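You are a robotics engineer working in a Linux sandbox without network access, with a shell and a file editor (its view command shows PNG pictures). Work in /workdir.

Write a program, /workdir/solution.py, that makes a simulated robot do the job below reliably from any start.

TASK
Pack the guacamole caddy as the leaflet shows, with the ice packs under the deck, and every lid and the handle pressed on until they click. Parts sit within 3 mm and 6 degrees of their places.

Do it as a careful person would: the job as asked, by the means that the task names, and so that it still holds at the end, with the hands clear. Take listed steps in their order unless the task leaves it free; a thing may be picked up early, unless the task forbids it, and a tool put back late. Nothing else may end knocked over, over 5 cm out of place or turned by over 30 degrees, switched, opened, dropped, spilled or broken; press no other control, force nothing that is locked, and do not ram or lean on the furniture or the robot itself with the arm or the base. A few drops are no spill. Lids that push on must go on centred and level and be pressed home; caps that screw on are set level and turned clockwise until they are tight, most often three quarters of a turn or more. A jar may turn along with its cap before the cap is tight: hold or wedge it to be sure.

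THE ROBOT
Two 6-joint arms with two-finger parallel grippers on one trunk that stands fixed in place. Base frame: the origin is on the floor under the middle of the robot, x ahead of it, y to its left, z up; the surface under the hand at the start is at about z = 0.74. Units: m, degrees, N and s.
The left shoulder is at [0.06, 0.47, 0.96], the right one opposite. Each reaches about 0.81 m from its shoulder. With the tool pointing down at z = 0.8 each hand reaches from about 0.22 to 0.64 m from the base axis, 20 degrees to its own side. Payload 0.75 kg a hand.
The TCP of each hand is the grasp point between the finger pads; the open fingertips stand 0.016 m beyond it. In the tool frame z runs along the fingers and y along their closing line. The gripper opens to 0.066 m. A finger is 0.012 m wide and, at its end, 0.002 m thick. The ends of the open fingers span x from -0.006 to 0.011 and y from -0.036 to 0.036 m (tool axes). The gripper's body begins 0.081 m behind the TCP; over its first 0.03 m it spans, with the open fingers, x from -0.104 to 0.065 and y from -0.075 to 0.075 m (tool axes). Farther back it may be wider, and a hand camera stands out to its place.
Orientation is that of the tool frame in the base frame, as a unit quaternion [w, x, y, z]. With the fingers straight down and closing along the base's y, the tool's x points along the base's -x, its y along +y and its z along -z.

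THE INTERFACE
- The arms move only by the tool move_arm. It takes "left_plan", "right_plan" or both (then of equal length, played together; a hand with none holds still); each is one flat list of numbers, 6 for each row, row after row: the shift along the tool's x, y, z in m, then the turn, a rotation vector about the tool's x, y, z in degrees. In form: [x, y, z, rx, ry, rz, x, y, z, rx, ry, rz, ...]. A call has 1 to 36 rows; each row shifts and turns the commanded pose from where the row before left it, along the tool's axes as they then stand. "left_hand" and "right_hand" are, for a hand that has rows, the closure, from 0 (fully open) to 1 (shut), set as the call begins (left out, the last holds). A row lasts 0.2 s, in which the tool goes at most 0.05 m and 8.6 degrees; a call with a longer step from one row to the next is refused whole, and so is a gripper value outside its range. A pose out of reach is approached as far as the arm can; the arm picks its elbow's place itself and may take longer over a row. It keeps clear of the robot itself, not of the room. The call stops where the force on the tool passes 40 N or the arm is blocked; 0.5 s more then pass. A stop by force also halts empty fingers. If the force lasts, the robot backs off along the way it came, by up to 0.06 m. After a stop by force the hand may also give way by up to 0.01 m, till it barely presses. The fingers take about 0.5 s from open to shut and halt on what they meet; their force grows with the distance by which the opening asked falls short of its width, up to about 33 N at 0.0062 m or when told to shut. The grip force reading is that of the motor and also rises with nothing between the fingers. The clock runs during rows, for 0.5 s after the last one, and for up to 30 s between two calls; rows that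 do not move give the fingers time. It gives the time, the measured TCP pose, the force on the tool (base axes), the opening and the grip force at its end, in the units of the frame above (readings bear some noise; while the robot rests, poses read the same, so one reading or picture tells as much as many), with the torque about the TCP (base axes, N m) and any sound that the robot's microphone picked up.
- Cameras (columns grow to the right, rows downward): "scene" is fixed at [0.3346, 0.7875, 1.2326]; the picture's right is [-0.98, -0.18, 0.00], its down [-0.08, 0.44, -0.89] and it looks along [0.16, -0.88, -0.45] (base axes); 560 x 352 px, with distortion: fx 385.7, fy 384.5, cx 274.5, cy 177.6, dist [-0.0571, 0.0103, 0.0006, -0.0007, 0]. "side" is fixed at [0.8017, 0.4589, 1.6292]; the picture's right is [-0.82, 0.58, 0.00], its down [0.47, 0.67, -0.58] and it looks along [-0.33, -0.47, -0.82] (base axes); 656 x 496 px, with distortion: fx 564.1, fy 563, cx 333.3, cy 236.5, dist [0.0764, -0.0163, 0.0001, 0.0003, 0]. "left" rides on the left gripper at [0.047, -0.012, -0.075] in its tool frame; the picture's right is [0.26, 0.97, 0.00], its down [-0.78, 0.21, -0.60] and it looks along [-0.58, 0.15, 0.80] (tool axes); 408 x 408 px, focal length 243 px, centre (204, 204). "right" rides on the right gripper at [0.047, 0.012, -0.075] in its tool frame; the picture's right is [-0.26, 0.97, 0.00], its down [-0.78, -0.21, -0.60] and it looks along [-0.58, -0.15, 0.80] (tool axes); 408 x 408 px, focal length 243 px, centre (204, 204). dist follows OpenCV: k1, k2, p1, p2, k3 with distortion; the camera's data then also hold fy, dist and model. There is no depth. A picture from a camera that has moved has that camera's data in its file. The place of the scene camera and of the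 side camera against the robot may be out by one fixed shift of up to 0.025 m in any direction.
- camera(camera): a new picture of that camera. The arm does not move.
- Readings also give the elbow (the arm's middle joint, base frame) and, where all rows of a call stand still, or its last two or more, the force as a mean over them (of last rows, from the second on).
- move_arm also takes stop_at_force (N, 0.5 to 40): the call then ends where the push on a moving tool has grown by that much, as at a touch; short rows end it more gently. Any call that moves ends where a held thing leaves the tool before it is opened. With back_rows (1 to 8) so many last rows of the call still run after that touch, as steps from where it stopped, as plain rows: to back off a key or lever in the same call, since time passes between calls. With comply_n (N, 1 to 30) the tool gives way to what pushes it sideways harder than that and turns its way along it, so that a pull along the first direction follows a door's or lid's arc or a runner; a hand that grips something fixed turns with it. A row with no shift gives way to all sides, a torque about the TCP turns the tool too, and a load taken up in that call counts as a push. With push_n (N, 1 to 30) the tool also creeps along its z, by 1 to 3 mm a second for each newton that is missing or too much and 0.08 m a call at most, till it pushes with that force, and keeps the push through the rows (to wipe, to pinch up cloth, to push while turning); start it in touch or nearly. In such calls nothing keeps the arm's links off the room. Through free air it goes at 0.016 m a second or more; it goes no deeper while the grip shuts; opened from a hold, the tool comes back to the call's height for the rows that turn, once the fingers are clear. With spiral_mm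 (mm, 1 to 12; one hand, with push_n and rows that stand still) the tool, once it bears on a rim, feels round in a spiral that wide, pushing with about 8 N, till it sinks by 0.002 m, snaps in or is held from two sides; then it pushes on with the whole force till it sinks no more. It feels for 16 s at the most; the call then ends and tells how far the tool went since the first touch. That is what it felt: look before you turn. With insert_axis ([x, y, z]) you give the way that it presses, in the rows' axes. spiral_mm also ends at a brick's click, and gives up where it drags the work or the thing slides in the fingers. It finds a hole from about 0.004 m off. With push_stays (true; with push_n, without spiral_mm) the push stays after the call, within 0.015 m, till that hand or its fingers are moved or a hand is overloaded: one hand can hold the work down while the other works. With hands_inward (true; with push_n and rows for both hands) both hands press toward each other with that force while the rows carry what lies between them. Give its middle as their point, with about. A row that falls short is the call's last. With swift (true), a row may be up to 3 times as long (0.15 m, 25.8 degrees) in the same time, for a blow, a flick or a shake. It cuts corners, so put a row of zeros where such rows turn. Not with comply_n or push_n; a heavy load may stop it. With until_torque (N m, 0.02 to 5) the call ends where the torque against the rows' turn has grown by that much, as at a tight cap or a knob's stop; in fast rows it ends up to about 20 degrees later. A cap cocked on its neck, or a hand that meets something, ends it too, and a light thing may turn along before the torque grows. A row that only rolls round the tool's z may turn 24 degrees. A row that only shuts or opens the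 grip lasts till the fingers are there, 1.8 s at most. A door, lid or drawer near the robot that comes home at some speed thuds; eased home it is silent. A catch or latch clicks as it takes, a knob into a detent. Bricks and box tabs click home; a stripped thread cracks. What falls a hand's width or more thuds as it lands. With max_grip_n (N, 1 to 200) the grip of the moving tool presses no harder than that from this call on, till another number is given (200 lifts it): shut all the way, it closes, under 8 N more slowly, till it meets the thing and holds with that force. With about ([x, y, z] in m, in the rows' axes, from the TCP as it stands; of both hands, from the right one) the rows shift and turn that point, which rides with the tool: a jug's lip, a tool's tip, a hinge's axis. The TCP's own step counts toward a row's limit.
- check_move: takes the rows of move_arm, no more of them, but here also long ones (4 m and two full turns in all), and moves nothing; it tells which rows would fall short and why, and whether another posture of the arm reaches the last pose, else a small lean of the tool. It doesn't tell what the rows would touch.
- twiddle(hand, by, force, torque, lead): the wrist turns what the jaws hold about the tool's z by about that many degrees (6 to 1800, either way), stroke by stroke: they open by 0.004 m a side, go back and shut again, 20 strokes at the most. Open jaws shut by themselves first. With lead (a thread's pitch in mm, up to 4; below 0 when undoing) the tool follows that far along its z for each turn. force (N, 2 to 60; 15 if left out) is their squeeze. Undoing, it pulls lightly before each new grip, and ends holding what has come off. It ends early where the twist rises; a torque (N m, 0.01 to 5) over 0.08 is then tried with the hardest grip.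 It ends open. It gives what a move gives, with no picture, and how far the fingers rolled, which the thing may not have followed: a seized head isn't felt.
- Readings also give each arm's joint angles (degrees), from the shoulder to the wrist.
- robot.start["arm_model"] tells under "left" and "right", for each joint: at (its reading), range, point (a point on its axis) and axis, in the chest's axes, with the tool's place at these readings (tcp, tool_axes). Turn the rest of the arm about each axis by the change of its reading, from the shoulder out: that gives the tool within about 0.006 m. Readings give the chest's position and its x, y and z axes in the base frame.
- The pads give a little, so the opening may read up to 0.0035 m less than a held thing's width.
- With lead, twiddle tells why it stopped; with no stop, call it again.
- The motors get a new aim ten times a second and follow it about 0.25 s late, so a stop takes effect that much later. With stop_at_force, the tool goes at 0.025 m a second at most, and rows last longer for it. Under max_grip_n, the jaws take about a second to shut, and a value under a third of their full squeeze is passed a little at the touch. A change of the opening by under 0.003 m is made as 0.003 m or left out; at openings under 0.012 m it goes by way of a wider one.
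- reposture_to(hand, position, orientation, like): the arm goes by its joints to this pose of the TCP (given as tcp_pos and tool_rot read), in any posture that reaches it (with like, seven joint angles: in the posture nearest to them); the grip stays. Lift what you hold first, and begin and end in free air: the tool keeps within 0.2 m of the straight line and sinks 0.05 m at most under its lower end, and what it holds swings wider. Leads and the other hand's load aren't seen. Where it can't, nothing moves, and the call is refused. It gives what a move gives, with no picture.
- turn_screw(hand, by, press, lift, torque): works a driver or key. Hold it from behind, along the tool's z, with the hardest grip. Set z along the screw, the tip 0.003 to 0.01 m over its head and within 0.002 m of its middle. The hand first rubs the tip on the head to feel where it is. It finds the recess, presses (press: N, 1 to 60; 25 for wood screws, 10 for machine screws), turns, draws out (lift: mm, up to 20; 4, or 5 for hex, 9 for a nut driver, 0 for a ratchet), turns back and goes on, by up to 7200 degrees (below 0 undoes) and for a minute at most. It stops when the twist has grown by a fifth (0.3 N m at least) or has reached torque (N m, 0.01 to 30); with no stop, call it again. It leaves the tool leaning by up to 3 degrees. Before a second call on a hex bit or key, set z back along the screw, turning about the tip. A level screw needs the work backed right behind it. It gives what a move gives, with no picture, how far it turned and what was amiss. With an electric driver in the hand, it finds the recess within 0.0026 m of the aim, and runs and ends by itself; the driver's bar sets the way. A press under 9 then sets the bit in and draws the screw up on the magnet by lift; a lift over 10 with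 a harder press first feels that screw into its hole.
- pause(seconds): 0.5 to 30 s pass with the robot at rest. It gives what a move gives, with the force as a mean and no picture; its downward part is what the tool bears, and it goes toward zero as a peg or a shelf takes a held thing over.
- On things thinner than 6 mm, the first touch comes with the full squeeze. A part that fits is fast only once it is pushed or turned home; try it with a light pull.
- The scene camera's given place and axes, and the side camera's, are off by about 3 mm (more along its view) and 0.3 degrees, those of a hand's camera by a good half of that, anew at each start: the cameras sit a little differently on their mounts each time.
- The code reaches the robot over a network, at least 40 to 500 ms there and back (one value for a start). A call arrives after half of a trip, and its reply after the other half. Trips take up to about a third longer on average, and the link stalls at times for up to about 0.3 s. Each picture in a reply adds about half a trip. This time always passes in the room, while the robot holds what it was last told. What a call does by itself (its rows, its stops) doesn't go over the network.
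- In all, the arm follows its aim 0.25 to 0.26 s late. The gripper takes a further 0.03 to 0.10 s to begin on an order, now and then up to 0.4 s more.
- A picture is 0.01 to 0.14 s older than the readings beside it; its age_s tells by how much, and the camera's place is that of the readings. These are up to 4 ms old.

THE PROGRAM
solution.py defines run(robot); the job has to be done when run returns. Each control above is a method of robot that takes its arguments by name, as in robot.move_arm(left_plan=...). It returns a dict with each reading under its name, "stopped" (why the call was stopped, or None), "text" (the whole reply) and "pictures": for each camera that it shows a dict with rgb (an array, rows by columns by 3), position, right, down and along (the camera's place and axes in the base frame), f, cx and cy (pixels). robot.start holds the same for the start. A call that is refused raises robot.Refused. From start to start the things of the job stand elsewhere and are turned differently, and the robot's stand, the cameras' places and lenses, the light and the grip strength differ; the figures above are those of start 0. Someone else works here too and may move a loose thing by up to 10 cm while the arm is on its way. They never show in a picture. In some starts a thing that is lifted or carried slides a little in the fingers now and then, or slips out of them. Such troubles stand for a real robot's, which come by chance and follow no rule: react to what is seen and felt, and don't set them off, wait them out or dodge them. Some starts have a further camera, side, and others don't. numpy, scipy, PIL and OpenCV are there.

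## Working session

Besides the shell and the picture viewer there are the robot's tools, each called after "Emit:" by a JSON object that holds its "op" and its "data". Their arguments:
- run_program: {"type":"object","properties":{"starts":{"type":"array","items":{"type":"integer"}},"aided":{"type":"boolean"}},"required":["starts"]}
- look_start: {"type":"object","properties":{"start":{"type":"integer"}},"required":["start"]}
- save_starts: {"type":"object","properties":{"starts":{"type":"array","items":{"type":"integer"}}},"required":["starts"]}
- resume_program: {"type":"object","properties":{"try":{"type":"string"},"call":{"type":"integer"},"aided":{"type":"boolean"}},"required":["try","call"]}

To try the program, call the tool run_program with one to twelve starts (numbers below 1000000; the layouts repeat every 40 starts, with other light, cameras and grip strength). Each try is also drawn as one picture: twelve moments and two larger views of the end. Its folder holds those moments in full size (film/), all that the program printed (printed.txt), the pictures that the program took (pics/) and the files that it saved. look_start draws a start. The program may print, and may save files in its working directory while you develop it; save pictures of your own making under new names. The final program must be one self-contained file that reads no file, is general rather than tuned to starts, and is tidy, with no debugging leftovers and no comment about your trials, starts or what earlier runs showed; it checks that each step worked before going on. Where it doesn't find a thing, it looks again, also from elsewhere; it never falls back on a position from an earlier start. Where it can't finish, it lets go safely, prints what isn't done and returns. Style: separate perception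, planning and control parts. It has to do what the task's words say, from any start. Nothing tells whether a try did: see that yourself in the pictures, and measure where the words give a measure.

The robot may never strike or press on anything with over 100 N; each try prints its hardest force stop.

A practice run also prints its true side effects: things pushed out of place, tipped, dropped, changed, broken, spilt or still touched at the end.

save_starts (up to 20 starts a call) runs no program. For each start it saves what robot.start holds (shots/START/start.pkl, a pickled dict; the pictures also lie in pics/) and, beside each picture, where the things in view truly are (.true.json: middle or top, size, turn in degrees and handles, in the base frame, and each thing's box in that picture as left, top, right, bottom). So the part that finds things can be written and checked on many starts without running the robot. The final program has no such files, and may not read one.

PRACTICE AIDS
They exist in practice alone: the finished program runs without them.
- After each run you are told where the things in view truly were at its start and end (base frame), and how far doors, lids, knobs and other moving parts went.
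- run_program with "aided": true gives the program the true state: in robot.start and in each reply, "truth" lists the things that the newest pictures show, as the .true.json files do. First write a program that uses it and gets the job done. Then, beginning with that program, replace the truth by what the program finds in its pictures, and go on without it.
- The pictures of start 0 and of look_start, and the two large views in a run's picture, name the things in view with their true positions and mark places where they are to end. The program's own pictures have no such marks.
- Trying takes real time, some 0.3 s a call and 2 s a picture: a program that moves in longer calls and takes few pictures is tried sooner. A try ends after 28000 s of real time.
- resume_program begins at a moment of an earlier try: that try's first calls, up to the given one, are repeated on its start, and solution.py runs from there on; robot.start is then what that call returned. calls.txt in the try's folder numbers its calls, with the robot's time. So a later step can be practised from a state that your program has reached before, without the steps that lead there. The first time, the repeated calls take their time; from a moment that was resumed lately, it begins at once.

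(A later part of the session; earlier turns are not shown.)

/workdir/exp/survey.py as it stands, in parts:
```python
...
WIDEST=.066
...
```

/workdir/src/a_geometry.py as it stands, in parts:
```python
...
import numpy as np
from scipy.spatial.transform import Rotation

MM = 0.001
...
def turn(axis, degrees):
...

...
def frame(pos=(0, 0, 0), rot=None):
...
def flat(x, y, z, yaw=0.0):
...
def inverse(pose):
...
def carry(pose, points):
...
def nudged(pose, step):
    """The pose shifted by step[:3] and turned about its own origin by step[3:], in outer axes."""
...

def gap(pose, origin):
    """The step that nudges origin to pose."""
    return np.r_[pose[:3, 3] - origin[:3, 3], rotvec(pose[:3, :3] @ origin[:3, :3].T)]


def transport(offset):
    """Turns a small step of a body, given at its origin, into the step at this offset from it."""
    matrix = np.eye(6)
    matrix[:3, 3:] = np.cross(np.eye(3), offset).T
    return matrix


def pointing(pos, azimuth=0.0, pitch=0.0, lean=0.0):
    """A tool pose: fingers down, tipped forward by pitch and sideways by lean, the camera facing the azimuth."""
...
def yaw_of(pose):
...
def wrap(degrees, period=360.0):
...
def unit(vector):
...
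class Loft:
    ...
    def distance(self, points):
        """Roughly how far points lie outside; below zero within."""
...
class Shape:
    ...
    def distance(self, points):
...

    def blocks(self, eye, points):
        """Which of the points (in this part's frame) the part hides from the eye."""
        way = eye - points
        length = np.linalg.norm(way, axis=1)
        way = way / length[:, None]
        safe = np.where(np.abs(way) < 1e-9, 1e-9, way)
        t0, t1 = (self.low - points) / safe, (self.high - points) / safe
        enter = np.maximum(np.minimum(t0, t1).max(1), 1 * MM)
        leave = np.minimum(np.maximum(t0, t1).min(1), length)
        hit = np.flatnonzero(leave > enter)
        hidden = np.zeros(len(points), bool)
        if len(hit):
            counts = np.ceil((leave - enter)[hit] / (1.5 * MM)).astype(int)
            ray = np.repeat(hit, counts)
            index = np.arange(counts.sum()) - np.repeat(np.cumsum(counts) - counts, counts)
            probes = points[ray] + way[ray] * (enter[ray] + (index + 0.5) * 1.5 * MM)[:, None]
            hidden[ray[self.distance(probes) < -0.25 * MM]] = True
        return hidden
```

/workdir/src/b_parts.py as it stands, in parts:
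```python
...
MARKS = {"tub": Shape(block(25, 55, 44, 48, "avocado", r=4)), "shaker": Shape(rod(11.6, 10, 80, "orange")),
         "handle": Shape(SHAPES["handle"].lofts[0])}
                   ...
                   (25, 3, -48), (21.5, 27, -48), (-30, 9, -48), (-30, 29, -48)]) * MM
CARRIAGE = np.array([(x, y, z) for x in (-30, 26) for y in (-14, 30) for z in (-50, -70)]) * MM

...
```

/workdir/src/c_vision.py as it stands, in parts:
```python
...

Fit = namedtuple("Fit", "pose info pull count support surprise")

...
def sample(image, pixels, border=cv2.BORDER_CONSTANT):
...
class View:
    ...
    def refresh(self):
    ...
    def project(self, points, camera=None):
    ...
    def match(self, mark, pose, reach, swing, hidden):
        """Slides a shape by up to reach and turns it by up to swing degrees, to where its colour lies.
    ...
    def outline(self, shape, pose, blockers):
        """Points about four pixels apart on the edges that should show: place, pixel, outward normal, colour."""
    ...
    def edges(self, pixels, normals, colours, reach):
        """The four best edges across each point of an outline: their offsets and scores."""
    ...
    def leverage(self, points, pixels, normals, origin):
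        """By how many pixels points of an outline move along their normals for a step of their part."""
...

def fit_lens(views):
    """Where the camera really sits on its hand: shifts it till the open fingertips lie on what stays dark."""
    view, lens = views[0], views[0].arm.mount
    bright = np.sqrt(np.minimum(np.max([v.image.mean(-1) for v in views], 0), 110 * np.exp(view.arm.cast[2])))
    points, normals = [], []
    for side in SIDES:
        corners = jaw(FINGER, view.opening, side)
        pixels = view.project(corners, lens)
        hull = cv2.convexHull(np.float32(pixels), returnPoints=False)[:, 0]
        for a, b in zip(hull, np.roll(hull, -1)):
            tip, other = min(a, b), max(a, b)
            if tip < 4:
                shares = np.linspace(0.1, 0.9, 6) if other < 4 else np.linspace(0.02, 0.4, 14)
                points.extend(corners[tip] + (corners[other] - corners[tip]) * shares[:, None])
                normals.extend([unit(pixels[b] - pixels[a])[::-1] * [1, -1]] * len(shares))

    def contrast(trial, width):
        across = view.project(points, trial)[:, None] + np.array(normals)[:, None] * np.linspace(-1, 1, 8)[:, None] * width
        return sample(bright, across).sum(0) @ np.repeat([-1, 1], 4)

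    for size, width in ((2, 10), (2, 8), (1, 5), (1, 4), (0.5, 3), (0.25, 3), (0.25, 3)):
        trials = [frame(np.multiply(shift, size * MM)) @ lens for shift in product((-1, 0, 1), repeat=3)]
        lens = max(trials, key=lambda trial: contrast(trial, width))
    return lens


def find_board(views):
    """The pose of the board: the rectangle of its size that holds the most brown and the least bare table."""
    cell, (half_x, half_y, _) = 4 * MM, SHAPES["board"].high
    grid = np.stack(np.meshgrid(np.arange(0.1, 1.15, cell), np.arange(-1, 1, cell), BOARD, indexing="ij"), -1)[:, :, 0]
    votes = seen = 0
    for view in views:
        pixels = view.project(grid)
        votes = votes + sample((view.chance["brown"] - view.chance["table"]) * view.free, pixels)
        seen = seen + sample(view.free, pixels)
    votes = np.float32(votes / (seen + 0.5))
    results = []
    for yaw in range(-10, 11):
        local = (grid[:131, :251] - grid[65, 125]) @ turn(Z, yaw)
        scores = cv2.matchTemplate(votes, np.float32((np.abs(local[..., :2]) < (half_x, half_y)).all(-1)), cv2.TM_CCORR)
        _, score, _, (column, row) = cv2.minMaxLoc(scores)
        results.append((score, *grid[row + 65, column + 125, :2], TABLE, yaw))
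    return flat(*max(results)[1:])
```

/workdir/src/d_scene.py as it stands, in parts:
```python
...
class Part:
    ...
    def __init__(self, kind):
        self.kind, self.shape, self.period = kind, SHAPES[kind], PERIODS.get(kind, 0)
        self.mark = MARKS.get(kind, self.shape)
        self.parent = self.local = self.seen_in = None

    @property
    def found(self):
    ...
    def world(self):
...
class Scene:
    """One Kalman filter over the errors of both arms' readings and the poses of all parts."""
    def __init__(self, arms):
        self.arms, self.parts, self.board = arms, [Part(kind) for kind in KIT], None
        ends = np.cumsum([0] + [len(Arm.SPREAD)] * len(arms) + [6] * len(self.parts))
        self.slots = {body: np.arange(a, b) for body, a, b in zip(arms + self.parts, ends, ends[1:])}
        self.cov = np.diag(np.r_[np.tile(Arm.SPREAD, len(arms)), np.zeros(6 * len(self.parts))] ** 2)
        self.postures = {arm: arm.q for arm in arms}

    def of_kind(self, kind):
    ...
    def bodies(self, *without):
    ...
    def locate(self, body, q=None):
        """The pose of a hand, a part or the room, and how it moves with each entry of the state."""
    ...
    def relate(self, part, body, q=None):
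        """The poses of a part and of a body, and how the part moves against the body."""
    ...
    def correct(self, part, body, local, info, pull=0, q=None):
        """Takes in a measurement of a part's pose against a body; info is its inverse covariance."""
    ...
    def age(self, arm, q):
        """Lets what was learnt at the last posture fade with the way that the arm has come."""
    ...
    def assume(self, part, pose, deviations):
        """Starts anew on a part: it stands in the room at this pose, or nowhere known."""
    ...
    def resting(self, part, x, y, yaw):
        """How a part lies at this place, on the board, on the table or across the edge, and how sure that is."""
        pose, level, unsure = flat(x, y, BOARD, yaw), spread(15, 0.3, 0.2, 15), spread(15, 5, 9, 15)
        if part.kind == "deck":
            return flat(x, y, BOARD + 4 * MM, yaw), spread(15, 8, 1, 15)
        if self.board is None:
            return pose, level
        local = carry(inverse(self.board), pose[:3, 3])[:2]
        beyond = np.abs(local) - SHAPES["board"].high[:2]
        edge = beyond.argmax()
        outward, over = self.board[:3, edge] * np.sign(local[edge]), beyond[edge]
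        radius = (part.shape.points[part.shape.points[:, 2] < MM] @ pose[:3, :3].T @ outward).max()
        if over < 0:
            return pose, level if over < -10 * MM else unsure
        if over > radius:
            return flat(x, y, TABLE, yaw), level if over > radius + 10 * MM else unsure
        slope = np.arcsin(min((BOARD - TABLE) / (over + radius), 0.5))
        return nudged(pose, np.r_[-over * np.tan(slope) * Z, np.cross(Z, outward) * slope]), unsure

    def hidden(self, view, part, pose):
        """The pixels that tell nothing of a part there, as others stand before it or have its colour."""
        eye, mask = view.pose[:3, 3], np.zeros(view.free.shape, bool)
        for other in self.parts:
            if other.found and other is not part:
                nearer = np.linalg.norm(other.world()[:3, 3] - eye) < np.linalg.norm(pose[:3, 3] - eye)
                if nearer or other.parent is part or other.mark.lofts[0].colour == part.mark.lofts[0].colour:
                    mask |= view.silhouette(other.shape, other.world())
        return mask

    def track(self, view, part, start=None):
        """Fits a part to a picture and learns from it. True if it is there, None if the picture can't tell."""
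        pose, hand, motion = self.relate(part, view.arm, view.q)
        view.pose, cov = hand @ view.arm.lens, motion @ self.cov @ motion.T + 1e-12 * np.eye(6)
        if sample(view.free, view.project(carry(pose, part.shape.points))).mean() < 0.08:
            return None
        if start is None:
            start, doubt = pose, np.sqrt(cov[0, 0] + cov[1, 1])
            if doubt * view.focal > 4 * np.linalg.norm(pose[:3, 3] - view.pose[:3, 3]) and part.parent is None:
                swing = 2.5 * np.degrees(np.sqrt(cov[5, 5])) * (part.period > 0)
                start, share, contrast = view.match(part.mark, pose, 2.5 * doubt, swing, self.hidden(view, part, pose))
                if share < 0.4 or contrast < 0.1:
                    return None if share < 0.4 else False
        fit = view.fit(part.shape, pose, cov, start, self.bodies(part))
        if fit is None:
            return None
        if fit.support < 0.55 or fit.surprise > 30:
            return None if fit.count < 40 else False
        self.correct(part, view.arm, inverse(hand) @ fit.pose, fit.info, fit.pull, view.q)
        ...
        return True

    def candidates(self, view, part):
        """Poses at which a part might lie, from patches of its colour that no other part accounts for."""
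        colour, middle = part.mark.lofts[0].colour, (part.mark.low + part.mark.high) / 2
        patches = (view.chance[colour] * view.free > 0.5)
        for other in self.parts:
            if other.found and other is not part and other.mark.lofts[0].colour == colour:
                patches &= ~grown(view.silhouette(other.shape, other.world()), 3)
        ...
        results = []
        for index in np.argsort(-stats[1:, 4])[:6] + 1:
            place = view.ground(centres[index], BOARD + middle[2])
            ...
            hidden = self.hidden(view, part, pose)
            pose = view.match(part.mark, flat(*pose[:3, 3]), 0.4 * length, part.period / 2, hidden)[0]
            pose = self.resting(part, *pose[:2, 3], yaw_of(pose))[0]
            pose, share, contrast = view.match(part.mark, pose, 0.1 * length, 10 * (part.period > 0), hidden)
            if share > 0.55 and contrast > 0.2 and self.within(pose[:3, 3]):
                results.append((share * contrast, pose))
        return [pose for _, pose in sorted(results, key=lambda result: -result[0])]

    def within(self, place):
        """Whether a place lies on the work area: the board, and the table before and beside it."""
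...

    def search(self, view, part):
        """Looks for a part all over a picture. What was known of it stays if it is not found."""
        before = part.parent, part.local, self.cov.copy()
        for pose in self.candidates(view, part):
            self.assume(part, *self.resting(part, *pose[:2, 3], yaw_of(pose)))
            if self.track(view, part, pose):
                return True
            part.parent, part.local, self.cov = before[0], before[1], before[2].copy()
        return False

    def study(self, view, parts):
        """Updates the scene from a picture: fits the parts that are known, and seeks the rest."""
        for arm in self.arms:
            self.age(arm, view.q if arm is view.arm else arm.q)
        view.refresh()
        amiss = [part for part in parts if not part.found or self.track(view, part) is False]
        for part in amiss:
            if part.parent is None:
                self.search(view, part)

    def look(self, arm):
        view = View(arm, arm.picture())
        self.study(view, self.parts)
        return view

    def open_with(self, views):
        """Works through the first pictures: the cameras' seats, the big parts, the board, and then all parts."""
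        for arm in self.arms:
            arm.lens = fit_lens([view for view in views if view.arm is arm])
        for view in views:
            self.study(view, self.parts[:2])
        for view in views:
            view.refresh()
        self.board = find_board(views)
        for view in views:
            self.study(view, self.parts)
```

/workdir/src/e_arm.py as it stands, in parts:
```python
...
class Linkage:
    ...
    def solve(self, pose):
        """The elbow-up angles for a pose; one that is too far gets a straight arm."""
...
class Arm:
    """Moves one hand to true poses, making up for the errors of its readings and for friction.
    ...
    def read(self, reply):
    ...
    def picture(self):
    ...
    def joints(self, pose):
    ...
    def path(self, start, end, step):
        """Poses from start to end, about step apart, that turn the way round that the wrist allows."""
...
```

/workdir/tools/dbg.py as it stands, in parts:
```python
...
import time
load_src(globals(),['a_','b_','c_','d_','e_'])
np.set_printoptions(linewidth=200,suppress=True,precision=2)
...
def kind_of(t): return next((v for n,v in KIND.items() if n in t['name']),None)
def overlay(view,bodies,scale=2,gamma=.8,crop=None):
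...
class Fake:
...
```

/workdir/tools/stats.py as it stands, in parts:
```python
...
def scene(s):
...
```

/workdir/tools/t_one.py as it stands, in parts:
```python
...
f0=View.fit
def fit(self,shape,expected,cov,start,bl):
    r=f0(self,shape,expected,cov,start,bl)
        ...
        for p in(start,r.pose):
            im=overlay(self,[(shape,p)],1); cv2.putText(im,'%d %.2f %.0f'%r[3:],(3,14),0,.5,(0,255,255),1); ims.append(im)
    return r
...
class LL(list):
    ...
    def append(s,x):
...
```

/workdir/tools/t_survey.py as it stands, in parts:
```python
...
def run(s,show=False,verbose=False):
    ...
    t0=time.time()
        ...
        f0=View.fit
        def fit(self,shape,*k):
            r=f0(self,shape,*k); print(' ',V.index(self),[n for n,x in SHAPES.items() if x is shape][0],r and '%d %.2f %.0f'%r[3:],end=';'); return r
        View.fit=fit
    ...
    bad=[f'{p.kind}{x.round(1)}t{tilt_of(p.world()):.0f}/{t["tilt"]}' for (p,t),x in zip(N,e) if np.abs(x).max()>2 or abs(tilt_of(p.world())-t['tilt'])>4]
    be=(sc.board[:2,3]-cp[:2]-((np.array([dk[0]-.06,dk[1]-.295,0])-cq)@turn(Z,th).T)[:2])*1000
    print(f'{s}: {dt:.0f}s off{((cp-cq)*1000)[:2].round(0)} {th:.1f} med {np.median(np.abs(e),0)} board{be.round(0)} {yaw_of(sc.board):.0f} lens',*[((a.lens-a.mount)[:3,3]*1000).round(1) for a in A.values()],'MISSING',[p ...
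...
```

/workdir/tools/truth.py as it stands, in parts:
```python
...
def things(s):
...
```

View /workdir/view/a.png

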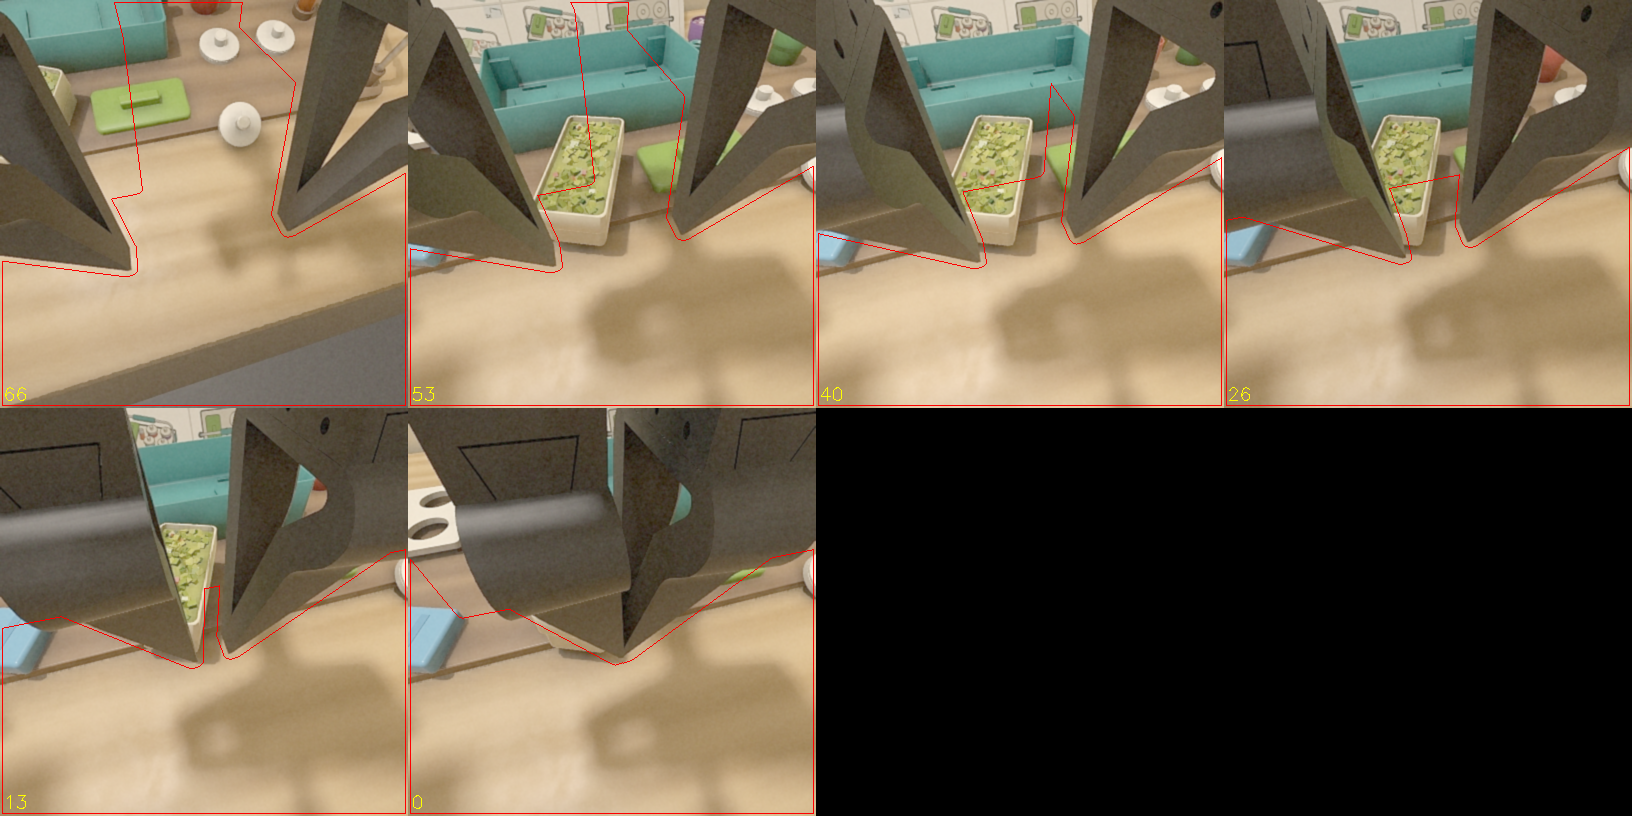

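```bash
cd /workdir && python3 - <<'E'
p='/workdir/src/b_parts.py'; s=open(p).read()
s=s.replace("CARRIAGE = np.array([(x, y, z) for x in (-30, 26) for y in (-14, 30) for z in (-50, -70)]) * MM","CARRIAGE = np.array([(x, y, z) for x, y in ((27, 2), (27, 31), (-30, 8), (-30, 31)) for z in (-47, -75)]) * MM")
open(p,'w').write(s)
p='/workdir/src/c_vision.py'; s=open(p).read()
a=s.index('    def fit(self'); b=s.index('def fit_lens')
s=s[:a]+'''    def fit(self, shape, expected, cov, start, blockers, least=3):
        """Draws a shape from start onto the picture's edges, held back by its expected pose. None if out of sight."""
        step, reach = gap(start, expected), None
        for _ in range(8):
            pose, first, swell = nudged(expected, step), step, 0
            points, pixels, normals, colours = self.outline(shape, pose, blockers)
            if len(points) < 12:
                return None
            lever, rim = self.leverage(points, pixels, normals, pose[:3, 3]), np.float32(colours != "")
            reach = reach or round(float(np.clip(3 * np.sqrt(((lever @ cov) * lever).sum(1).mean()), least, 12)))
            offsets, scores = self.edges(pixels, normals, colours, reach)
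            # From afar only clear edges between the right colours count.
            scores, clutter = (scores * (0.2 + 0.8 * rim[:, None]), 0.3) if reach > 3 else (scores, 0.05)
            for width in np.geomspace(reach / 2, max(reach / 6, 0.7), 6):
                miss = offsets - (lever @ (step - first))[:, None]
                shares = scores * np.exp(-0.5 * ((miss - swell * rim[:, None]) / width) ** 2)
                shares /= shares.sum(1, keepdims=True) + clutter
                trust = min(1 / 5, 40 / len(points)) / min(width, 1) ** 2
                rows = np.c_[lever, rim] * trust ** 0.5
                info, pull = (rows.T * shares.sum(1)) @ rows, rows.T @ (shares * miss).sum(1) * trust ** 0.5
                # Blur lets a whole outline look a little wider or narrower: that is solved for and set aside.
                link, firmness, widening = info[:6, 6], info[6, 6] + 1 / 0.4 ** 2, pull[6]
                info, pull = info[:6, :6] - np.outer(link, link) / firmness, pull[:6] - link * widening / firmness
                change = cov @ np.linalg.solve(np.eye(6) + info @ cov, pull + info @ step) - step
                step, swell, pull = step + change, (widening - link @ change) / firmness, pull - info @ change
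            if np.abs(lever @ (step - first)).max() < 0.4 * reach:
                if reach == 3:
                    break
                reach = max(reach // 2, 3)
        support, surprise = shares.sum(1).mean(), step @ np.linalg.solve(cov, step)
        return Fit(nudged(expected, step), info, pull, len(points), support - max(surprise - 15, 0) / 100)


'''+s[b:]
s=s.replace('"pose info pull count support surprise"','"pose info pull count support"')
open(p,'w').write(s)
p='/workdir/src/d_scene.py'; s=open(p).read()
a=s.index('    def track(self'); b=s.index('    def candidates')
s=s[:a]+'''    def measure(self, view, part, start=None):
        """The best fit of a part to a picture, near where it is expected; None if the picture can't tell."""
        pose, hand, motion = self.relate(part, view.arm, view.q)
        view.pose, cov = hand @ view.arm.lens, motion @ self.cov @ motion.T + 1e-12 * np.eye(6)
        if sample(view.free, view.project(carry(pose, part.shape.points))).mean() < 0.08:
            return None
        doubt = np.sqrt(cov[0, 0] + cov[1, 1])
        if start is None and doubt * view.focal > 4 * distance(pose, view.pose) and part.parent is None:
            swing = 2.5 * np.degrees(np.sqrt(cov[5, 5])) * (part.period > 0)
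            start, share, _ = view.match(part.mark, pose, 2.5 * doubt, swing, self.hidden(view, part, pose))
            if share < 0.4:
                return None
        start, others = pose if start is None else start, self.bodies(part)
        fit = view.fit(part.shape, pose, cov, start, others)
        if fit and fit.support < 0.8:
            again = view.fit(part.shape, pose, cov, fit.pose, others, least=8)
            fit = again if again and again.support > fit.support else fit
        return fit

    def accept(self, view, part, fit):
        self.correct(part, view.arm, view.arm.lens @ inverse(view.pose) @ fit.pose, fit.info, fit.pull, view.q)
        view.pose, part.seen_in = view.arm.locate(view.q)[0] @ view.arm.lens, view

    def track(self, view, part):
        """Learns from a known part in a picture. False if it should show there and doesn't."""
        fit = self.measure(view, part)
        if fit and fit.support > 0.68:
            self.accept(view, part, fit)
        return not (fit and fit.support < 0.55 and fit.count > 30)

'''+s[b:]
s=s.replace('''            pose = view.match(part.mark, flat(*pose[:3, 3]), 0.4 * length, part.period / 2, hidden)[0]
            pose = self.resting(part, *pose[:2, 3], yaw_of(pose))[0]
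            pose, share, contrast = view.match(part.mark, pose, 0.1 * length, 10 * (part.period > 0), hidden)
            if share > 0.55 and contrast > 0.2 and self.within(pose[:3, 3]):
                results.append((share * contrast, pose))
        return [pose for _, pose in sorted(results, key=lambda result: -result[0])]
''','''            rough = view.match(part.mark, flat(*pose[:3, 3]), 0.4 * length, min(part.period / 2, 90), hidden)[0]
            for yaw in range(0, max(part.period, 1), 180):
                pose = self.resting(part, *rough[:2, 3], yaw_of(rough) + yaw)[0]
                pose, share, contrast = view.match(part.mark, pose, 0.15 * length, 10 * (part.period > 0), hidden)
                if share > 0.6 and contrast > 0.2 and self.within(pose[:3, 3]):
                    yield pose
''').replace("        results = []\n        for index","        for index")
a=s.index('    def search(self'); b=s.index('    def look(')
s=s[:a]+'''    def search(self, view, part):
        """Looks for a part all over a picture. What was known of it stays if it is not found."""
        before, results = (part.parent, part.local, self.cov), []
        for pose in list(self.candidates(view, part)):
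            self.cov = before[2].copy()
            self.assume(part, *self.resting(part, *pose[:2, 3], yaw_of(pose)))
            fit = self.measure(view, part, pose)
            if fit and fit.support > 0.72 and not self.crowds(part, fit.pose):
                results.append((fit, part.local, self.cov))
        part.parent, part.local, self.cov = before
        if results:
            fit, part.local, self.cov = max(results, key=lambda result: result[0].support)
            part.parent = None
            self.accept(view, part, fit)
        return bool(results)

    def crowds(self, part, pose):
        """Whether a part at this pose would share its room with one of its own colour."""
        return any(other.shape.distance(carry(inverse(other.world()) @ pose, part.shape.points)).min() < -3 * MM
                   for other in self.parts if other.found and other is not part and other.colour == part.colour)

    def study(self, view, parts):
        """Updates the scene from a picture: fits the parts that are known, and seeks the rest."""
        for arm in self.arms:
            self.age(arm, view.q if arm is view.arm else arm.q)
        view.refresh()
        amiss = [part for part in parts if part.found and not self.track(view, part)]
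        for part in [part for part in parts if not part.found or part in amiss]:
            if not part.found or part.parent is None and not self.track(view, part):
                self.search(view, part)

'''+s[b:]
s=s.replace("other.mark.lofts[0].colour == part.mark.lofts[0].colour","other.colour == part.colour").replace("other.mark.lofts[0].colour == colour","other.colour == part.colour")
s=s.replace("colour, middle = part.mark.lofts[0].colour, (part.mark.low + part.mark.high) / 2\n        patches = (view.chance[colour] * view.free > 0.5)","middle, patches = (part.mark.low + part.mark.high) / 2, view.chance[part.colour] * view.free > 0.5")
s=s.replace("        self.mark = MARKS.get(kind, self.shape)\n","        self.mark = MARKS.get(kind, self.shape)\n        self.colour = self.mark.lofts[0].colour\n")
s=s.replace("np.linalg.norm(other.world()[:3, 3] - eye) < np.linalg.norm(pose[:3, 3] - eye)","distance(other.world(), view.pose) < distance(pose, view.pose)").replace("eye, mask = view.pose[:3, 3], np.zeros(view.free.shape, bool)","mask = np.zeros(view.free.shape, bool)")
s=s.replace('''        self.board = find_board(views)
''','''        self.board = find_board(views)
        self.cov *= 4
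''')
open(p,'w').write(s)
p='/workdir/src/a_geometry.py'; s=open(p).read()
s=s.replace('''def transport(offset)''','''def distance(pose, other):
    return np.linalg.norm(pose[:3, 3] - other[:3, 3])


def transport(offset)''',1)
open(p,'w').write(s)
E
cd tools && sed -i "s/'%d %.2f %.0f'%r\[3:\]/'%d %.2f'%r[3:]/; s/def fit(self,shape,\*k):/def fit(self,shape,*k,**kw):/; s/f0(self,shape,\*k)/f0(self,shape,*k,**kw)/" t_survey.py t_one.py && sed -i 's/start,bl):/start,bl,**kw):/; s/start,bl)$/start,bl,**kw)/' t_one.py && python3 t_survey.py
```

```text
0: 4s off[7. 1.] 0.2 med [0.22 0.47 0.08] board[-8. -1.] 1 lens [-0.5 -0.3 -0.3] [ 3.   3.5 -0.8] MISSING []
2: 4s off[ 6. -4.] -0.2 med [0.52 0.45 0.1 ] board[-8.  9.] 0 lens [ 1.5  2.5 -2. ] [ 4.3  2.3 -2. ] MISSING [] ice[ 0.4  1.8 -3.8]t15/16 ice[-0.9  2.7  0.1]t11/10 cover[-1.2 -0.2  4.1]t8/9
3: 3s off[-1. -2.] -0.5 med [0.23 0.42 0.09] board[-6.  0.] 0 lens [-0.8  0.8 -1. ] [-2.8 -1.5 -4. ] MISSING []
5: 3s off[1. 0.] 0.2 med [0.22 0.53 0.11] board[-6. -2.] 0 lens [ 1.8 -1.3  2. ] [-1.3  0.3  1. ] MISSING [] ice[-1.4  4.7 -1.3]t15/11
7: 4s off[ 7. -2.] 0.2 med [0.66 0.71 0.08] board[-4. 10.] -1 lens [ 2.   1.5 -1.5] [ 2.   1.5 -2. ] MISSING [] ice[-0.5  2.6 -0. ]t0/0 ice[0.2 3.4 0.1]t0/0 tub[-0.   2.1 -2.6]t1/0 handle[ 6.1 -4.1 -4.9]t1/0
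9: 4s off[ 1. -4.] -0.2 med [0.43 0.61 0.08] board[-7.  4.] 0 lens [-0.3 -0.3 -0.5] [ 1.8 -0.5  0.3] MISSING [] ice[-0.5  2.3  0. ]t0/0
11: 4s off[2. 3.] 0.7 med [0.22 0.29 0.08] board[-20.   2.] 2 lens [ 0.3  1.5 -0.5] [-1.   0.8  1.3] MISSING ['deck', 'handle'] cover[2.1 0.1 0.2]t0/0
14: 3s off[7. 1.] 0.4 med [0.29 0.86 0.12] board[-8.  3.] 0 lens [ 2.5  1.3 -4. ] [-1.   2.  -1.8] MISSING [] ice[-0.8  2.3  5.6]t12/8 purple[ 2.6 -0.5 -0.8]t1/0
18: 3s off[6. 2.] 0.5 med [0.39 0.37 0.06] board[-7.  2.] 0 lens [-1.  -0.5  2. ] [-0.3 -0.3 -2. ] MISSING [] ice[-1.2  1.4  3.2]t10/0 handle[-1.9 -2.6  0. ]t0/0
21: 4s off[ 8. 10.] 1.3 med [0.63 0.63 0.08] board[ -8. -11.] 1 lens [-0.8 -1.  -1. ] [-0.5  0.  -0.3] MISSING ['handle'] ice[0.  1.2 4.2]t7/0
28: 4s off[2. 2.] 0.4 med [0.31 0.34 0.05] board[-11.  -3.] 1 lens [ 0.5  1.3 -1. ] [ 4.3  0.  -2. ] MISSING ['tub']
33: 3s off[4. 4.] 0.3 med [0.81 0.72 0.16] board[-9. -2.] 0 lens [-4.8  0.   3. ] [ 1.   1.3 -4.8] MISSING [] ice[-1.5  2.8  2.1]t17/13 ice[-0.6  2.2 -0. ]t0/0 lid[-1.3 -0.3  3. ]t21/19 handle[ 1.4 -2.3  0.2]t0/0
```

```bash
cd /workdir
python3 - <<'E'
p='/workdir/src/c_vision.py'; s=open(p).read()
a=s.index('def find_board')
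s=s[:a]+'''class Ground:
    """The table from above, pieced together from pictures: where the board lies, and where it is bare."""

    CELL, CORNER = 4 * MM, np.array([0.1, -1.0, TABLE])

    def __init__(self, views):
        grid = self.CORNER + self.CELL * np.moveaxis(np.mgrid[:260, :500, :1], 0, -1)[:, :, 0]
        seen, brown, table, cream = sum(
            np.array([sample(view.free * chance, view.project(grid))
                      for chance in (1, view.chance["brown"], view.chance["table"], view.chance["cream"])])
            for view in views)
        self.bare = cv2.blur(np.float32((brown + table + cream) / (seen + 0.1)), (5, 5))
        votes, results = np.float32((brown - table) / (seen + 0.5)), []
        for yaw in np.arange(-8, 8.1, 0.5):
            local = (grid[:131, :251] - grid[65, 125]) @ turn(Z, yaw)
            inside = np.float32((np.abs(local) < SHAPES["board"].high).all(-1))
            _, score, _, (column, row) = cv2.minMaxLoc(cv2.matchTemplate(votes, inside, cv2.TM_CCORR))
            results.append((score, *grid[row + 65, column + 125], yaw))
        self.board = flat(*max(results)[1:])

    def beyond(self, points):
        """How far points lie outside the board's edges, along its two axes."""
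        return np.abs(carry(inverse(self.board), points)[..., :2]) - SHAPES["board"].high[:2]

    def is_bare(self, points):
        return sample(self.bare, (points - self.CORNER)[:, 1::-1] / self.CELL).min() > 0.5
'''
open(p,'w').write(s)
p='/workdir/src/d_scene.py'; s=open(p).read()
s=s.replace("self.arms, self.parts, self.board = arms","self.arms, self.parts, self.ground = arms")
s=s.replace('''        if self.board is None:
            return pose, level
        local = carry(inverse(self.board), pose[:3, 3])[:2]
        beyond = np.abs(local) - SHAPES["board"].high[:2]
        edge = beyond.argmax()
        outward, over = self.board[:3, edge] * np.sign(local[edge]), beyond[edge]
''','''        if self.ground is None or part.kind in ("base", "handle"):
            return pose, level
        beyond = self.ground.beyond(pose[:3, 3])
        outward, over = self.ground.board[:3, beyond.argmax()], beyond.max()
        outward = outward * np.sign(outward @ (pose - self.ground.board)[:3, 3])
''')
s=s.replace('''        if self.board is None:
            return 0.15 < place[0] < 0.85 and abs(place[1]) < 0.8
        local = carry(inverse(self.board), place)
        return place[0] > 0.15 and local[0] < SHAPES["board"].high[0] and abs(local[1]) < SHAPES["board"].high[1] + 0.15
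''','''        if self.ground is None:
            return 0.15 < place[0] < 0.85 and abs(place[1]) < 0.8
        ahead, aside = self.ground.beyond(place)
        return place[0] > 0.15 and (ahead < 0 or place[0] < self.ground.board[0, 3]) and aside < 0.15
''').replace("self.board = find_board(views)","self.ground = Ground(views)")
open(p,'w').write(s)
p='/workdir/src/a_geometry.py'; s=open(p).read()
s=s.replace('''def gap(pose''','''def raised(pose, height):
    return frame(pose[:3, 3] + height * Z, pose[:3, :3])


def gap(pose''',1)
s=s.replace('''    def blocks(self''','''    def room(self, points):
        """How far each point lies off the part; for points well clear of it, off its box."""
        room = np.linalg.norm(np.maximum(np.maximum(self.low - points, points - self.high), 0), axis=-1)
        near = room < 30 * MM
        if near.any():
            room[near] = self.distance(points[near])
        return room

    def blocks(self''',1)
open(p,'w').write(s)
E
sed -i 's/sc\.board/sc.ground.board/g' tools/t_survey.py
mv src/e_arm.py src/f_arm.py; sed -i "s/'d_','e_'\]/'d_','e_','f_','g_']/" tools/dbg.py
cat > src/e_planning.py <<'E'


# ======================================================================
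# Planning
# ======================================================================

# Where the fingers take a part (mm, degrees): the middle of the bite, the way that the hand faces, the width
# between the pads, the height of the fingertips, how far up the pads the bite lies, and the opening to come with.
Grip = namedtuple("Grip", "at heading width floor depth opening")
GRIPS = {
    "base": [Grip((-78.75, y), heading, 2.5, 42, 7, 26) for y in (-80, -40, 0) for heading in (90, -90)],
    "deck": [Grip(at, heading + flip, width, 1.5, 3, width + 16) for flip in (0, 180) for at, heading, width in
             (((0, -16), 90, 26), ((-36, -52), 0, 26), ((36, -52), 0, 26), ((-36, 32), 0, 50))],
    "ice": [Grip((0, 0), 90, 55, 7.5, 3, 66)],
    "tub": [Grip((0, 0), 90, 54, 33, 7, 66)],
    "cover": [Grip((0, 0), 90, 13, 12, 6, 36)],
    "lid": [Grip((0, 0), 0, 16, 11.5, 6, 36)],
    "shaker": [Grip((0, 0), 0, 23, 76, 9, 42)],
    "handle": [Grip((0, 0), 90, 22, 124, 11, 44)],
    **{colour: [Grip((0, 0), 0, 50, 33, 8, 66)] for colour in CUP_HOLES},
}
# A place for a part: its pose on a carrier, the depth from the first possible touch, and whether it must click.
Seat = namedtuple("Seat", "kind carrier pose depth snaps")
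# A way to hold a part: the tool's pose in the part's frame.
Grasp = namedtuple("Grasp", "cost arm grip hold")


def leaflet(scene):
    """The seats in the order of the leaflet's steps."""
    base, deck, tub = (scene.of_kind(kind)[0] for kind in ("base", "deck", "tub"))
    cups = [scene.of_kind(colour)[0] for colour in CUP_HOLES]

    def seat(kind, carrier, at, height, depth, yaw=0, snaps=False):
        return Seat(kind, carrier, flat(at[0] * MM, at[1] * MM, height * MM, yaw), depth * MM, snaps)

    return [*[seat("ice", base, (0, side * ICE_POCKET), 4, 5, 90) for side in SIDES],
            seat("deck", base, (0, 0), 44, 13),
            seat("tub", deck, TUB_SLOT, -19, 27, 90),
            *[seat(each.kind, deck, CUP_HOLES[each.kind], -18, 26) for each in cups],
            seat("cover", tub, (0, 0), 44, 6, snaps=True),
            *[seat("lid", each, (0, 0), 44, 6, snaps=True) for each in cups],
            seat("shaker", deck, SHAKER_HOLE, -40, 48),
            seat("handle", base, (0, 0), 28, 29, snaps=True)]


def lattice(low, high, spacing):
    """Points on the faces of a box (mm)."""
    points = np.array(list(product(*[np.linspace(a, b, int((b - a) / spacing) + 2) for a, b in zip(low, high)])))
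    return points[((points == low) | (points == high)).any(1)] * MM


def finger_points():
    rings = [FINGER[:4] + (FINGER[4:] - FINGER[:4]) * share for share in np.linspace(0, 1, 17)]
    return np.concatenate([*rings, *[(ring + ring[[2, 3, 0, 1]]) / 2 for ring in rings], CARRIAGE])


FINGER_POINTS = finger_points()
BODY_POINTS = np.concatenate([lattice((-35, -76, -100), (20, 76, -75), 18), lattice((40, -26, -100), (65, 26, -71), 14),
                              lattice((-120, -40, -145), (-45, 40, -92), 22), lattice((-45, -40, -220), (45, 40, -100), 35)])
BODY_MARGIN = 8 * MM


def holding(grip, pitch, lean):
    rot = pointing(0, grip.heading, pitch, lean)[:3, :3]
    tips = np.concatenate([jaw(FINGER[:4], grip.width * MM, side) for side in SIDES]) @ rot.T
    bite = rot @ (2.8, 0, 16 - grip.depth) * MM
    return frame(np.r_[np.multiply(grip.at, MM) - bite[:2], grip.floor * MM - tips[:, 2].min()], rot)


def likenesses(part):
    """The turns that leave a part as it is."""
    return [flat(0, 0, 0, yaw) for yaw in range(0, 360, part.period or 15)]


def hull_points(shape):
    """Points all over a part, for checking what it would touch."""
    start, end = shape.lines[:2]
    counts = (np.linalg.norm(end - start, axis=1) / (12 * MM)).astype(int) + 1
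    points = np.concatenate([np.linspace(a, b, n, endpoint=False) for a, b, n in zip(start, end, counts)])
    return points[np.unique(np.round(points / (8 * MM)), axis=0, return_index=True)[1]]


HULLS = {kind: hull_points(shape) for kind, shape in SHAPES.items()}


class Planner:
    """Chooses grasps, resting places, viewpoints and routes from what the scene holds."""

    def __init__(self, scene):
        self.scene = scene
        self.reserved = []

    @staticmethod
    def room(points, bodies):
        return min([shape.room(carry(inverse(pose), points)).min() for shape, pose in bodies], default=1)

    def hand_room(self, pose, opening, bodies):
        fingers = np.concatenate([jaw(FINGER_POINTS, opening, side) for side in SIDES])
        return min(self.room(carry(pose, fingers), bodies), self.room(carry(pose, BODY_POINTS), bodies) - BODY_MARGIN)

    @staticmethod
    def strain(arm, pose, rise):
        """What it costs an arm to work at a pose and that far above it; infinite out of reach."""
        q = arm.joints(pose)
        slack = min(arm.linkage.slack(q), arm.linkage.slack(arm.joints(raised(pose, rise))))
        return np.inf if slack < 0 else abs(q[5]) / 120 + 3 / (slack + 2)

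    def best_turn(self, arm, part, pose, hold, opening, bodies, rise):
        """The cost of the easiest of a part's likenesses for a hand with this hold, and that likeness."""
        best = np.inf, None
        turns = [(self.strain(arm, pose @ like @ hold, rise), like) for like in likenesses(part)]
        for cost, like in sorted(turns, key=lambda each: each[0]):
            if cost >= best[0]:
                break
            room = self.hand_room(pose @ like @ hold, opening, bodies) / MM
            if room > 0 and cost + 10 / (room + 2) < best[0]:
                best = cost + 10 / (room + 2), like
        return best

    def styles(self, part):
        leans = (0, 10, -10, 20, -20) if part.kind == "handle" else (0, 5, -5) if part.kind in ("ice", "tub") else (0,)
        options = [(pitch / 12 + abs(lean) / max(leans[-2:] + (1,)) * 3 + abs(grip.at[0]) / 20, grip, pitch, lean)
                   for grip in GRIPS[part.kind] for pitch in range(0, 46, 5) for lean in leans]
        return [(cost, grip, holding(grip, pitch, lean)) for cost, grip, pitch, lean in sorted(options)]

    def grasps(self, arm, part, pose):
        """All the ways in which a hand can take a part at a pose, the easiest first."""
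        bodies, rise, found = self.scene.bodies(part), 0.11 if part.kind == "handle" else 0.07, []
        for cost, grip, hold in self.styles(part):
            extra, like = self.best_turn(arm, part, pose, hold, grip.opening * MM, bodies, rise)
            if like is not None:
                found.append(Grasp(cost + extra, arm, grip, like @ hold))
        return sorted(found, key=lambda grasp: grasp.cost)

    def setting(self, grasp, part, goal, hold=None):
        """The cost of setting a part down at a goal, and the likeness of the goal to aim for."""
        hold = grasp.hold if hold is None else hold
        return self.best_turn(grasp.arm, part, goal, hold, (grasp.grip.width + 2) * MM, self.scene.bodies(part), 0.08)

    def transfer(self, part, grasps, goal):
        """The best of these grasps for bringing a part to a goal, or None."""
        best = None
        for grasp in grasps:
            if best and grasp.cost > best.cost:
                break
            cost = grasp.cost + self.setting(grasp, part, goal)[0]
            if cost < (best.cost if best else np.inf):
                best = grasp._replace(cost=cost)
        return best

    def spots(self, part):
        """Free places on the bare table, each with the room around it."""
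        ground, bodies = self.scene.ground, self.scene.bodies(part) + self.reserved
        for x, y, yaw in product(np.arange(0.24, 0.44, 0.03), np.arange(-0.48, 0.3, 0.04), range(0, part.period or 1, 15)):
            pose = flat(x, y, TABLE, yaw)
            points = carry(pose, HULLS[part.kind])
            if ground.beyond(points).max(1).min() > 22 * MM and ground.is_bare(points):
                room = min(self.room(points, bodies), 50 * MM)
                if room > 20 * MM:
                    yield pose, room

    def relay(self, part, grasps, arm, goal):
        """A grasp and a spot for putting a part down, from where an arm can then bring it to a goal."""
        onward = [Grasp(cost, arm, grip, hold) for cost, grip, hold in self.styles(part)]
        onward = [grasp._replace(cost=grasp.cost + self.setting(grasp, part, goal)[0]) for grasp in onward]
        onward = sorted(onward, key=lambda grasp: grasp.cost)[:3]
        options = []
        for spot, room in self.spots(part):
            ease = min(grasp.cost + self.strain(arm, spot @ like @ grasp.hold, 0.07)
                       for grasp in onward for like in likenesses(part)[::1 if part.period else 4])
            # The middle of the table is kept for what has to pass from one hand to the other.
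            aside = 8 * max(spot[1, 3] + 0.25, 0) * any(grasp.arm is arm for grasp in grasps)
            options.append((ease + aside + 0.06 / room + 2 * distance(spot, part.world()), spot))
        best = None
        for ease, spot in sorted(options, key=lambda option: option[0]):
            if ease == np.inf or best and ease + grasps[0].cost > best[0]:
                break
            first = self.transfer(part, grasps[:8], spot)
            if first and (best is None or ease + first.cost < best[0]) and self.transfer(part, onward, spot):
                best = ease + first.cost, first, spot
        return best and best[1:]

    @staticmethod
    def sweep(start, end, count=7):
        step = gap(end, start)
        return [nudged(start, step * share) for share in np.linspace(0, 1, count)]

    def in_the_way(self, base, poses):
        return [part for part in self.scene.parts if part.found and part is not base and part.parent is not base
                and self.room(carry(part.world(), HULLS[part.kind]), [(base.shape, pose) for pose in poses]) < 14 * MM]

    def stretch(self, arm, pose):
        """How far the arm has to reach out to the farthest seat of a base at this pose."""
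        seats = carry(pose, np.array([(*at, 0) for at in (*CUP_HOLES.values(), TUB_SLOT, (0, -ICE_POCKET))]) * MM)
        return np.linalg.norm((seats - arm.linkage.shoulder)[:, :2], axis=1).max()

    def berth(self, arm, base):
        """Where to draw the base so that an arm reaches all its seats: firm on the board, with little to clear."""
        start, options = base.world(), []
        for dx, dy, yaw in product(np.arange(-0.18, 0.01, 0.01), np.arange(-0.08, 0.041, 0.01), range(0, 31, 10)):
            pose = flat(start[0, 3] + dx, start[1, 3] + dy, BOARD, yaw)
            if self.scene.ground.beyond(carry(pose, [(0, SOCKET * MM, 0), (-70 * MM, 0, 0)])).max() < -12 * MM:
                options.append((100 * max(self.stretch(arm, pose) - 0.58, 0) + 5 * np.hypot(dx, dy) - yaw / 30, pose))
        best = np.inf, start, []
        for cost, pose in sorted(options, key=lambda option: option[0]):
            if cost > best[0]:
                break
            blocking = self.in_the_way(base, self.sweep(start, pose))
            cost += sum(50 if part.kind == "deck" else 2.5 for part in blocking)
            if cost < best[0]:
                best = cost, pose, blocking
        return best[1:]

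    def tucked(self, arm, pose):
        """The pose, drawn toward the shoulder as far as it takes to reach it."""
        inward = unit((arm.linkage.shoulder - pose[:3, 3]) * [1, 1, 0])
        for _ in range(20):
            if arm.joints(pose)[2] > arm.linkage.low[2]:
                break
            pose = nudged(pose, np.r_[5 * MM * inward, 0, 0, 0])
        return pose

    def route(self, arm, goal):
        """Poses from the hand to a goal: as low as clears everything, for the hand and for what it holds."""
        start = arm.world()
        held = [part for part in self.scene.parts if part.parent is arm]
        bodies = self.scene.bodies(*held) + [(SHAPES["board"], self.scene.ground.board)]

        def room(pose):
            return min([self.hand_room(pose, arm.width, bodies)]
                       + [self.room(carry(pose @ part.local, HULLS[part.kind]), bodies) for part in held])

        needed = min(15 * MM, room(start) - 2 * MM, room(goal) - 2 * MM)
        poses = arm.path(start, goal, 0.03)
        if all(room(pose) > needed for pose in poses):
            return poses
        for level in np.arange(max(start[2, 3], goal[2, 3]), 1.12, 0.02):
            over = [self.tucked(arm, raised(pose, level - pose[2, 3])) for pose in (start, goal)]
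            poses = arm.path(*over, 0.03)
            if all(room(pose) > 15 * MM for pose in poses):
                break
        return arm.path(start, over[0], 0.02) + over[:1] + poses + over[1:] + arm.path(over[1], goal, 0.02)

    def viewpoint(self, arm, target, others=(), ranges=(0.14, 0.18, 0.22, 0.26, 0.3), heading=None):
        """A pose that shows a point in the free half of the picture, clear of the other hand at its poses."""
        bearing = np.degrees(np.arctan2(*(target - arm.linkage.shoulder)[1::-1]))
        heading, bodies, options = bearing if heading is None else heading, self.scene.bodies(), []
        for reach, pitch, swing in product(ranges, range(10, 56, 15), range(-60, 61, 15)):
            pose = pointing(target, bearing + swing, pitch) @ frame((0.02, 0, -reach))
            options.append((20 * reach + abs(pitch - 25) / 30 + abs(wrap(bearing + swing - heading)) / 20, pose))
        hand = np.r_[BODY_POINTS, jaw(FINGER_POINTS[::9], WIDEST, 1), jaw(FINGER_POINTS[::9], WIDEST, -1)]
        keep_off = cKDTree(np.concatenate([carry(pose, hand) for pose in others])) if others else None
        for _, pose in sorted(options, key=lambda option: option[0]):
            if (arm.linkage.slack(arm.joints(pose)) > 2 and self.hand_room(pose, WIDEST, bodies) > 25 * MM
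                    and (keep_off is None or keep_off.query(carry(pose, hand))[0].min() > 0.06)):
                return pose
        return None
E
sed -i 's/^from scipy.spatial.transform import Rotation/from scipy.spatial import cKDTree\nfrom scipy.spatial.transform import Rotation/' src/a_geometry.py
cat > tools/t_plan.py <<'E'
from dbg import *
import truth as T
class G(Ground):
    def __init__(s,b): s.board=b
    def is_bare(s,p): return p[:,0].min()>s.board[0,3]-.39
def build(s):
    st=T.start(s); A=[Arm(Fake(st),k) for k in('left','right')]; sc=Scene(A)
    ts=T.things(s); dk=[t for t in ts if 'deck' in t['name']][0]['centre']; sc.ground=G(flat(dk[0]-.06,dk[1]-.295,.74))
    ts=[t for t in ts if kind_of(t) not in(None,'base','board')]+[dict(name='caddy',centre=[dk[0]-.03,dk[1]-.295,.7805],tilt=0,yaw=-90)]
    for t in ts:
        k=kind_of(t); p=next(p for p in sc.of_kind(k) if not p.found); po=sc.resting(p,*t['centre'][:2],t['yaw']+(90 if k in('deck','base','handle') else 0))[0]
        if k=='deck': po[2,3]=.761
        p.local=po
    return sc,Planner(sc)
def desc(g,pose):
    t=pose@g.hold; h=g.hold
    return '%s%.0f/%.0f'%(g.arm.side[0],np.degrees(np.arccos(-h[2,2])),g.cost)
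def run(s):
    t0=time.time(); sc,pl=build(s); L,R=sc.arms; base=sc.parts[0]; out=[]
    miss=[p.kind for p in sc.parts if not p.found]
    if miss: print(s,'no truth',miss); return
    goal,block=pl.berth(R,base); out.append('base%s %.0f %.3f'%((goal-base.world())[:2,3].round(2),yaw_of(goal),pl.stretch(R,goal)))
    pl.reserved=[(base.shape,p) for p in pl.sweep(base.world(),goal)]
    def grasps(p): return sorted(pl.grasps(L,p,p.world())+pl.grasps(R,p,p.world()),key=lambda g:g.cost)
    def relay(p,to):
        r=pl.relay(p,grasps(p),R,to)
        if not r: out.append('FAIL-relay-'+p.kind); return
        out.append('%s>%s%s'%(p.kind,desc(r[0],p.world()),r[1][:2,3].round(2))); p.local=r[1]
    for p in block: relay(p,flat(.42,-.25,.82,30 if not p.period else 120))
    g=pl.transfer(base,pl.grasps(R,base,base.world()),goal); out.append(desc(g,goal) if g else 'FAIL-drag'); base.local=goal; pl.reserved=[]
    done=[]
    for seat in leaflet(sc):
        p=next(p for p in sc.of_kind(seat.kind) if p not in done); to=seat.carrier.world()@seat.pose
        g=pl.transfer(p,grasps(p),to)
        if not g or g.cost>9:
            relay(p,to); g=pl.transfer(p,grasps(p),to)
        out.append(p.kind[:3]+':'+desc(g,to) if g else 'FAIL-'+p.kind); p.local=to; done.append(p)
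    print(s,'%.0fs'%(time.time()-t0),*out,flush=True)
for s in map(int,sys.argv[1:]): run(s)
E
cd tools && python3 t_plan.py 0 3 11 18
```

```text
0 12s base[-0.11 -0.03] 20 0.594 tub>r0/2[ 0.3  -0.24] cover>r0/2[ 0.27 -0.4 ] r0/6 ice>l0/2[0.24 0.04] ice:r0/4 ice>l0/2[0.24 0.04] ice:r10/5 FAIL-relay-deck FAIL-deck tub:r10/5 red:r10/4 pur:r30/7 gre:r5/7 yel:r25/6 cover>r0/1[ 0.3  -0.24] cov:r10/3 lid:r10/4 lid:r10/3 lid:r0/2 lid:r5/4 sha:r5/3 han:r10/3
3 15s base[-0.11 -0.02] 30 0.635 tub>l10/3[ 0.24 -0.08] cover>r0/1[ 0.3  -0.24] r10/7 ice>l0/2[0.24 0.08] ice:r10/5 ice>l0/1[0.24 0.08] ice:r15/6 FAIL-relay-deck FAIL-deck tub:r20/6 red:r20/5 pur:r35/7 gre:r5/4 yel:r25/6 cover>r0/1[ 0.3  -0.24] cov:r20/5 lid:r20/5 lid:r20/4 lid:r5/2 lid:r0/3 sha:r15/4 han:r20/5
11 11s base[-0.11 -0.02] 20 0.616 tub>r5/2[ 0.36 -0.4 ] cover>r0/1[ 0.36 -0.24] r5/7 ice>l0/1[ 0.3 -0. ] ice:r0/4 ice>l20/4[ 0.3  -0.08] ice:r10/6 deck>l35/7[ 0.33 -0.  ] dec:r10/6 tub:r10/5 red:r15/5 FAIL-relay-purple FAIL-purple gre:r15/5 yel:r35/7 cov:r15/4 lid:r15/4 lid:r15/4 lid:r0/2 lid:r0/3 sha:r15/4 han:r18/4
18 11s base[-0.1 -0. ] 30 0.575 tub>r0/1[ 0.27 -0.32] r0/6 ice>l0/1[ 0.24 -0.  ] ice:r0/4 ice>l0/1[ 0.24 -0.04] ice:r0/4 deck>l30/7[0.3  0.04] dec:r5/6 tub:r0/4 red:r5/4 pur:r25/6 gre:r0/4 yel:r25/6 cov:r0/3 lid:r5/3 lid:r5/3 lid:r0/2 lid:r0/2 sha:r0/3 han:r5/2
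```

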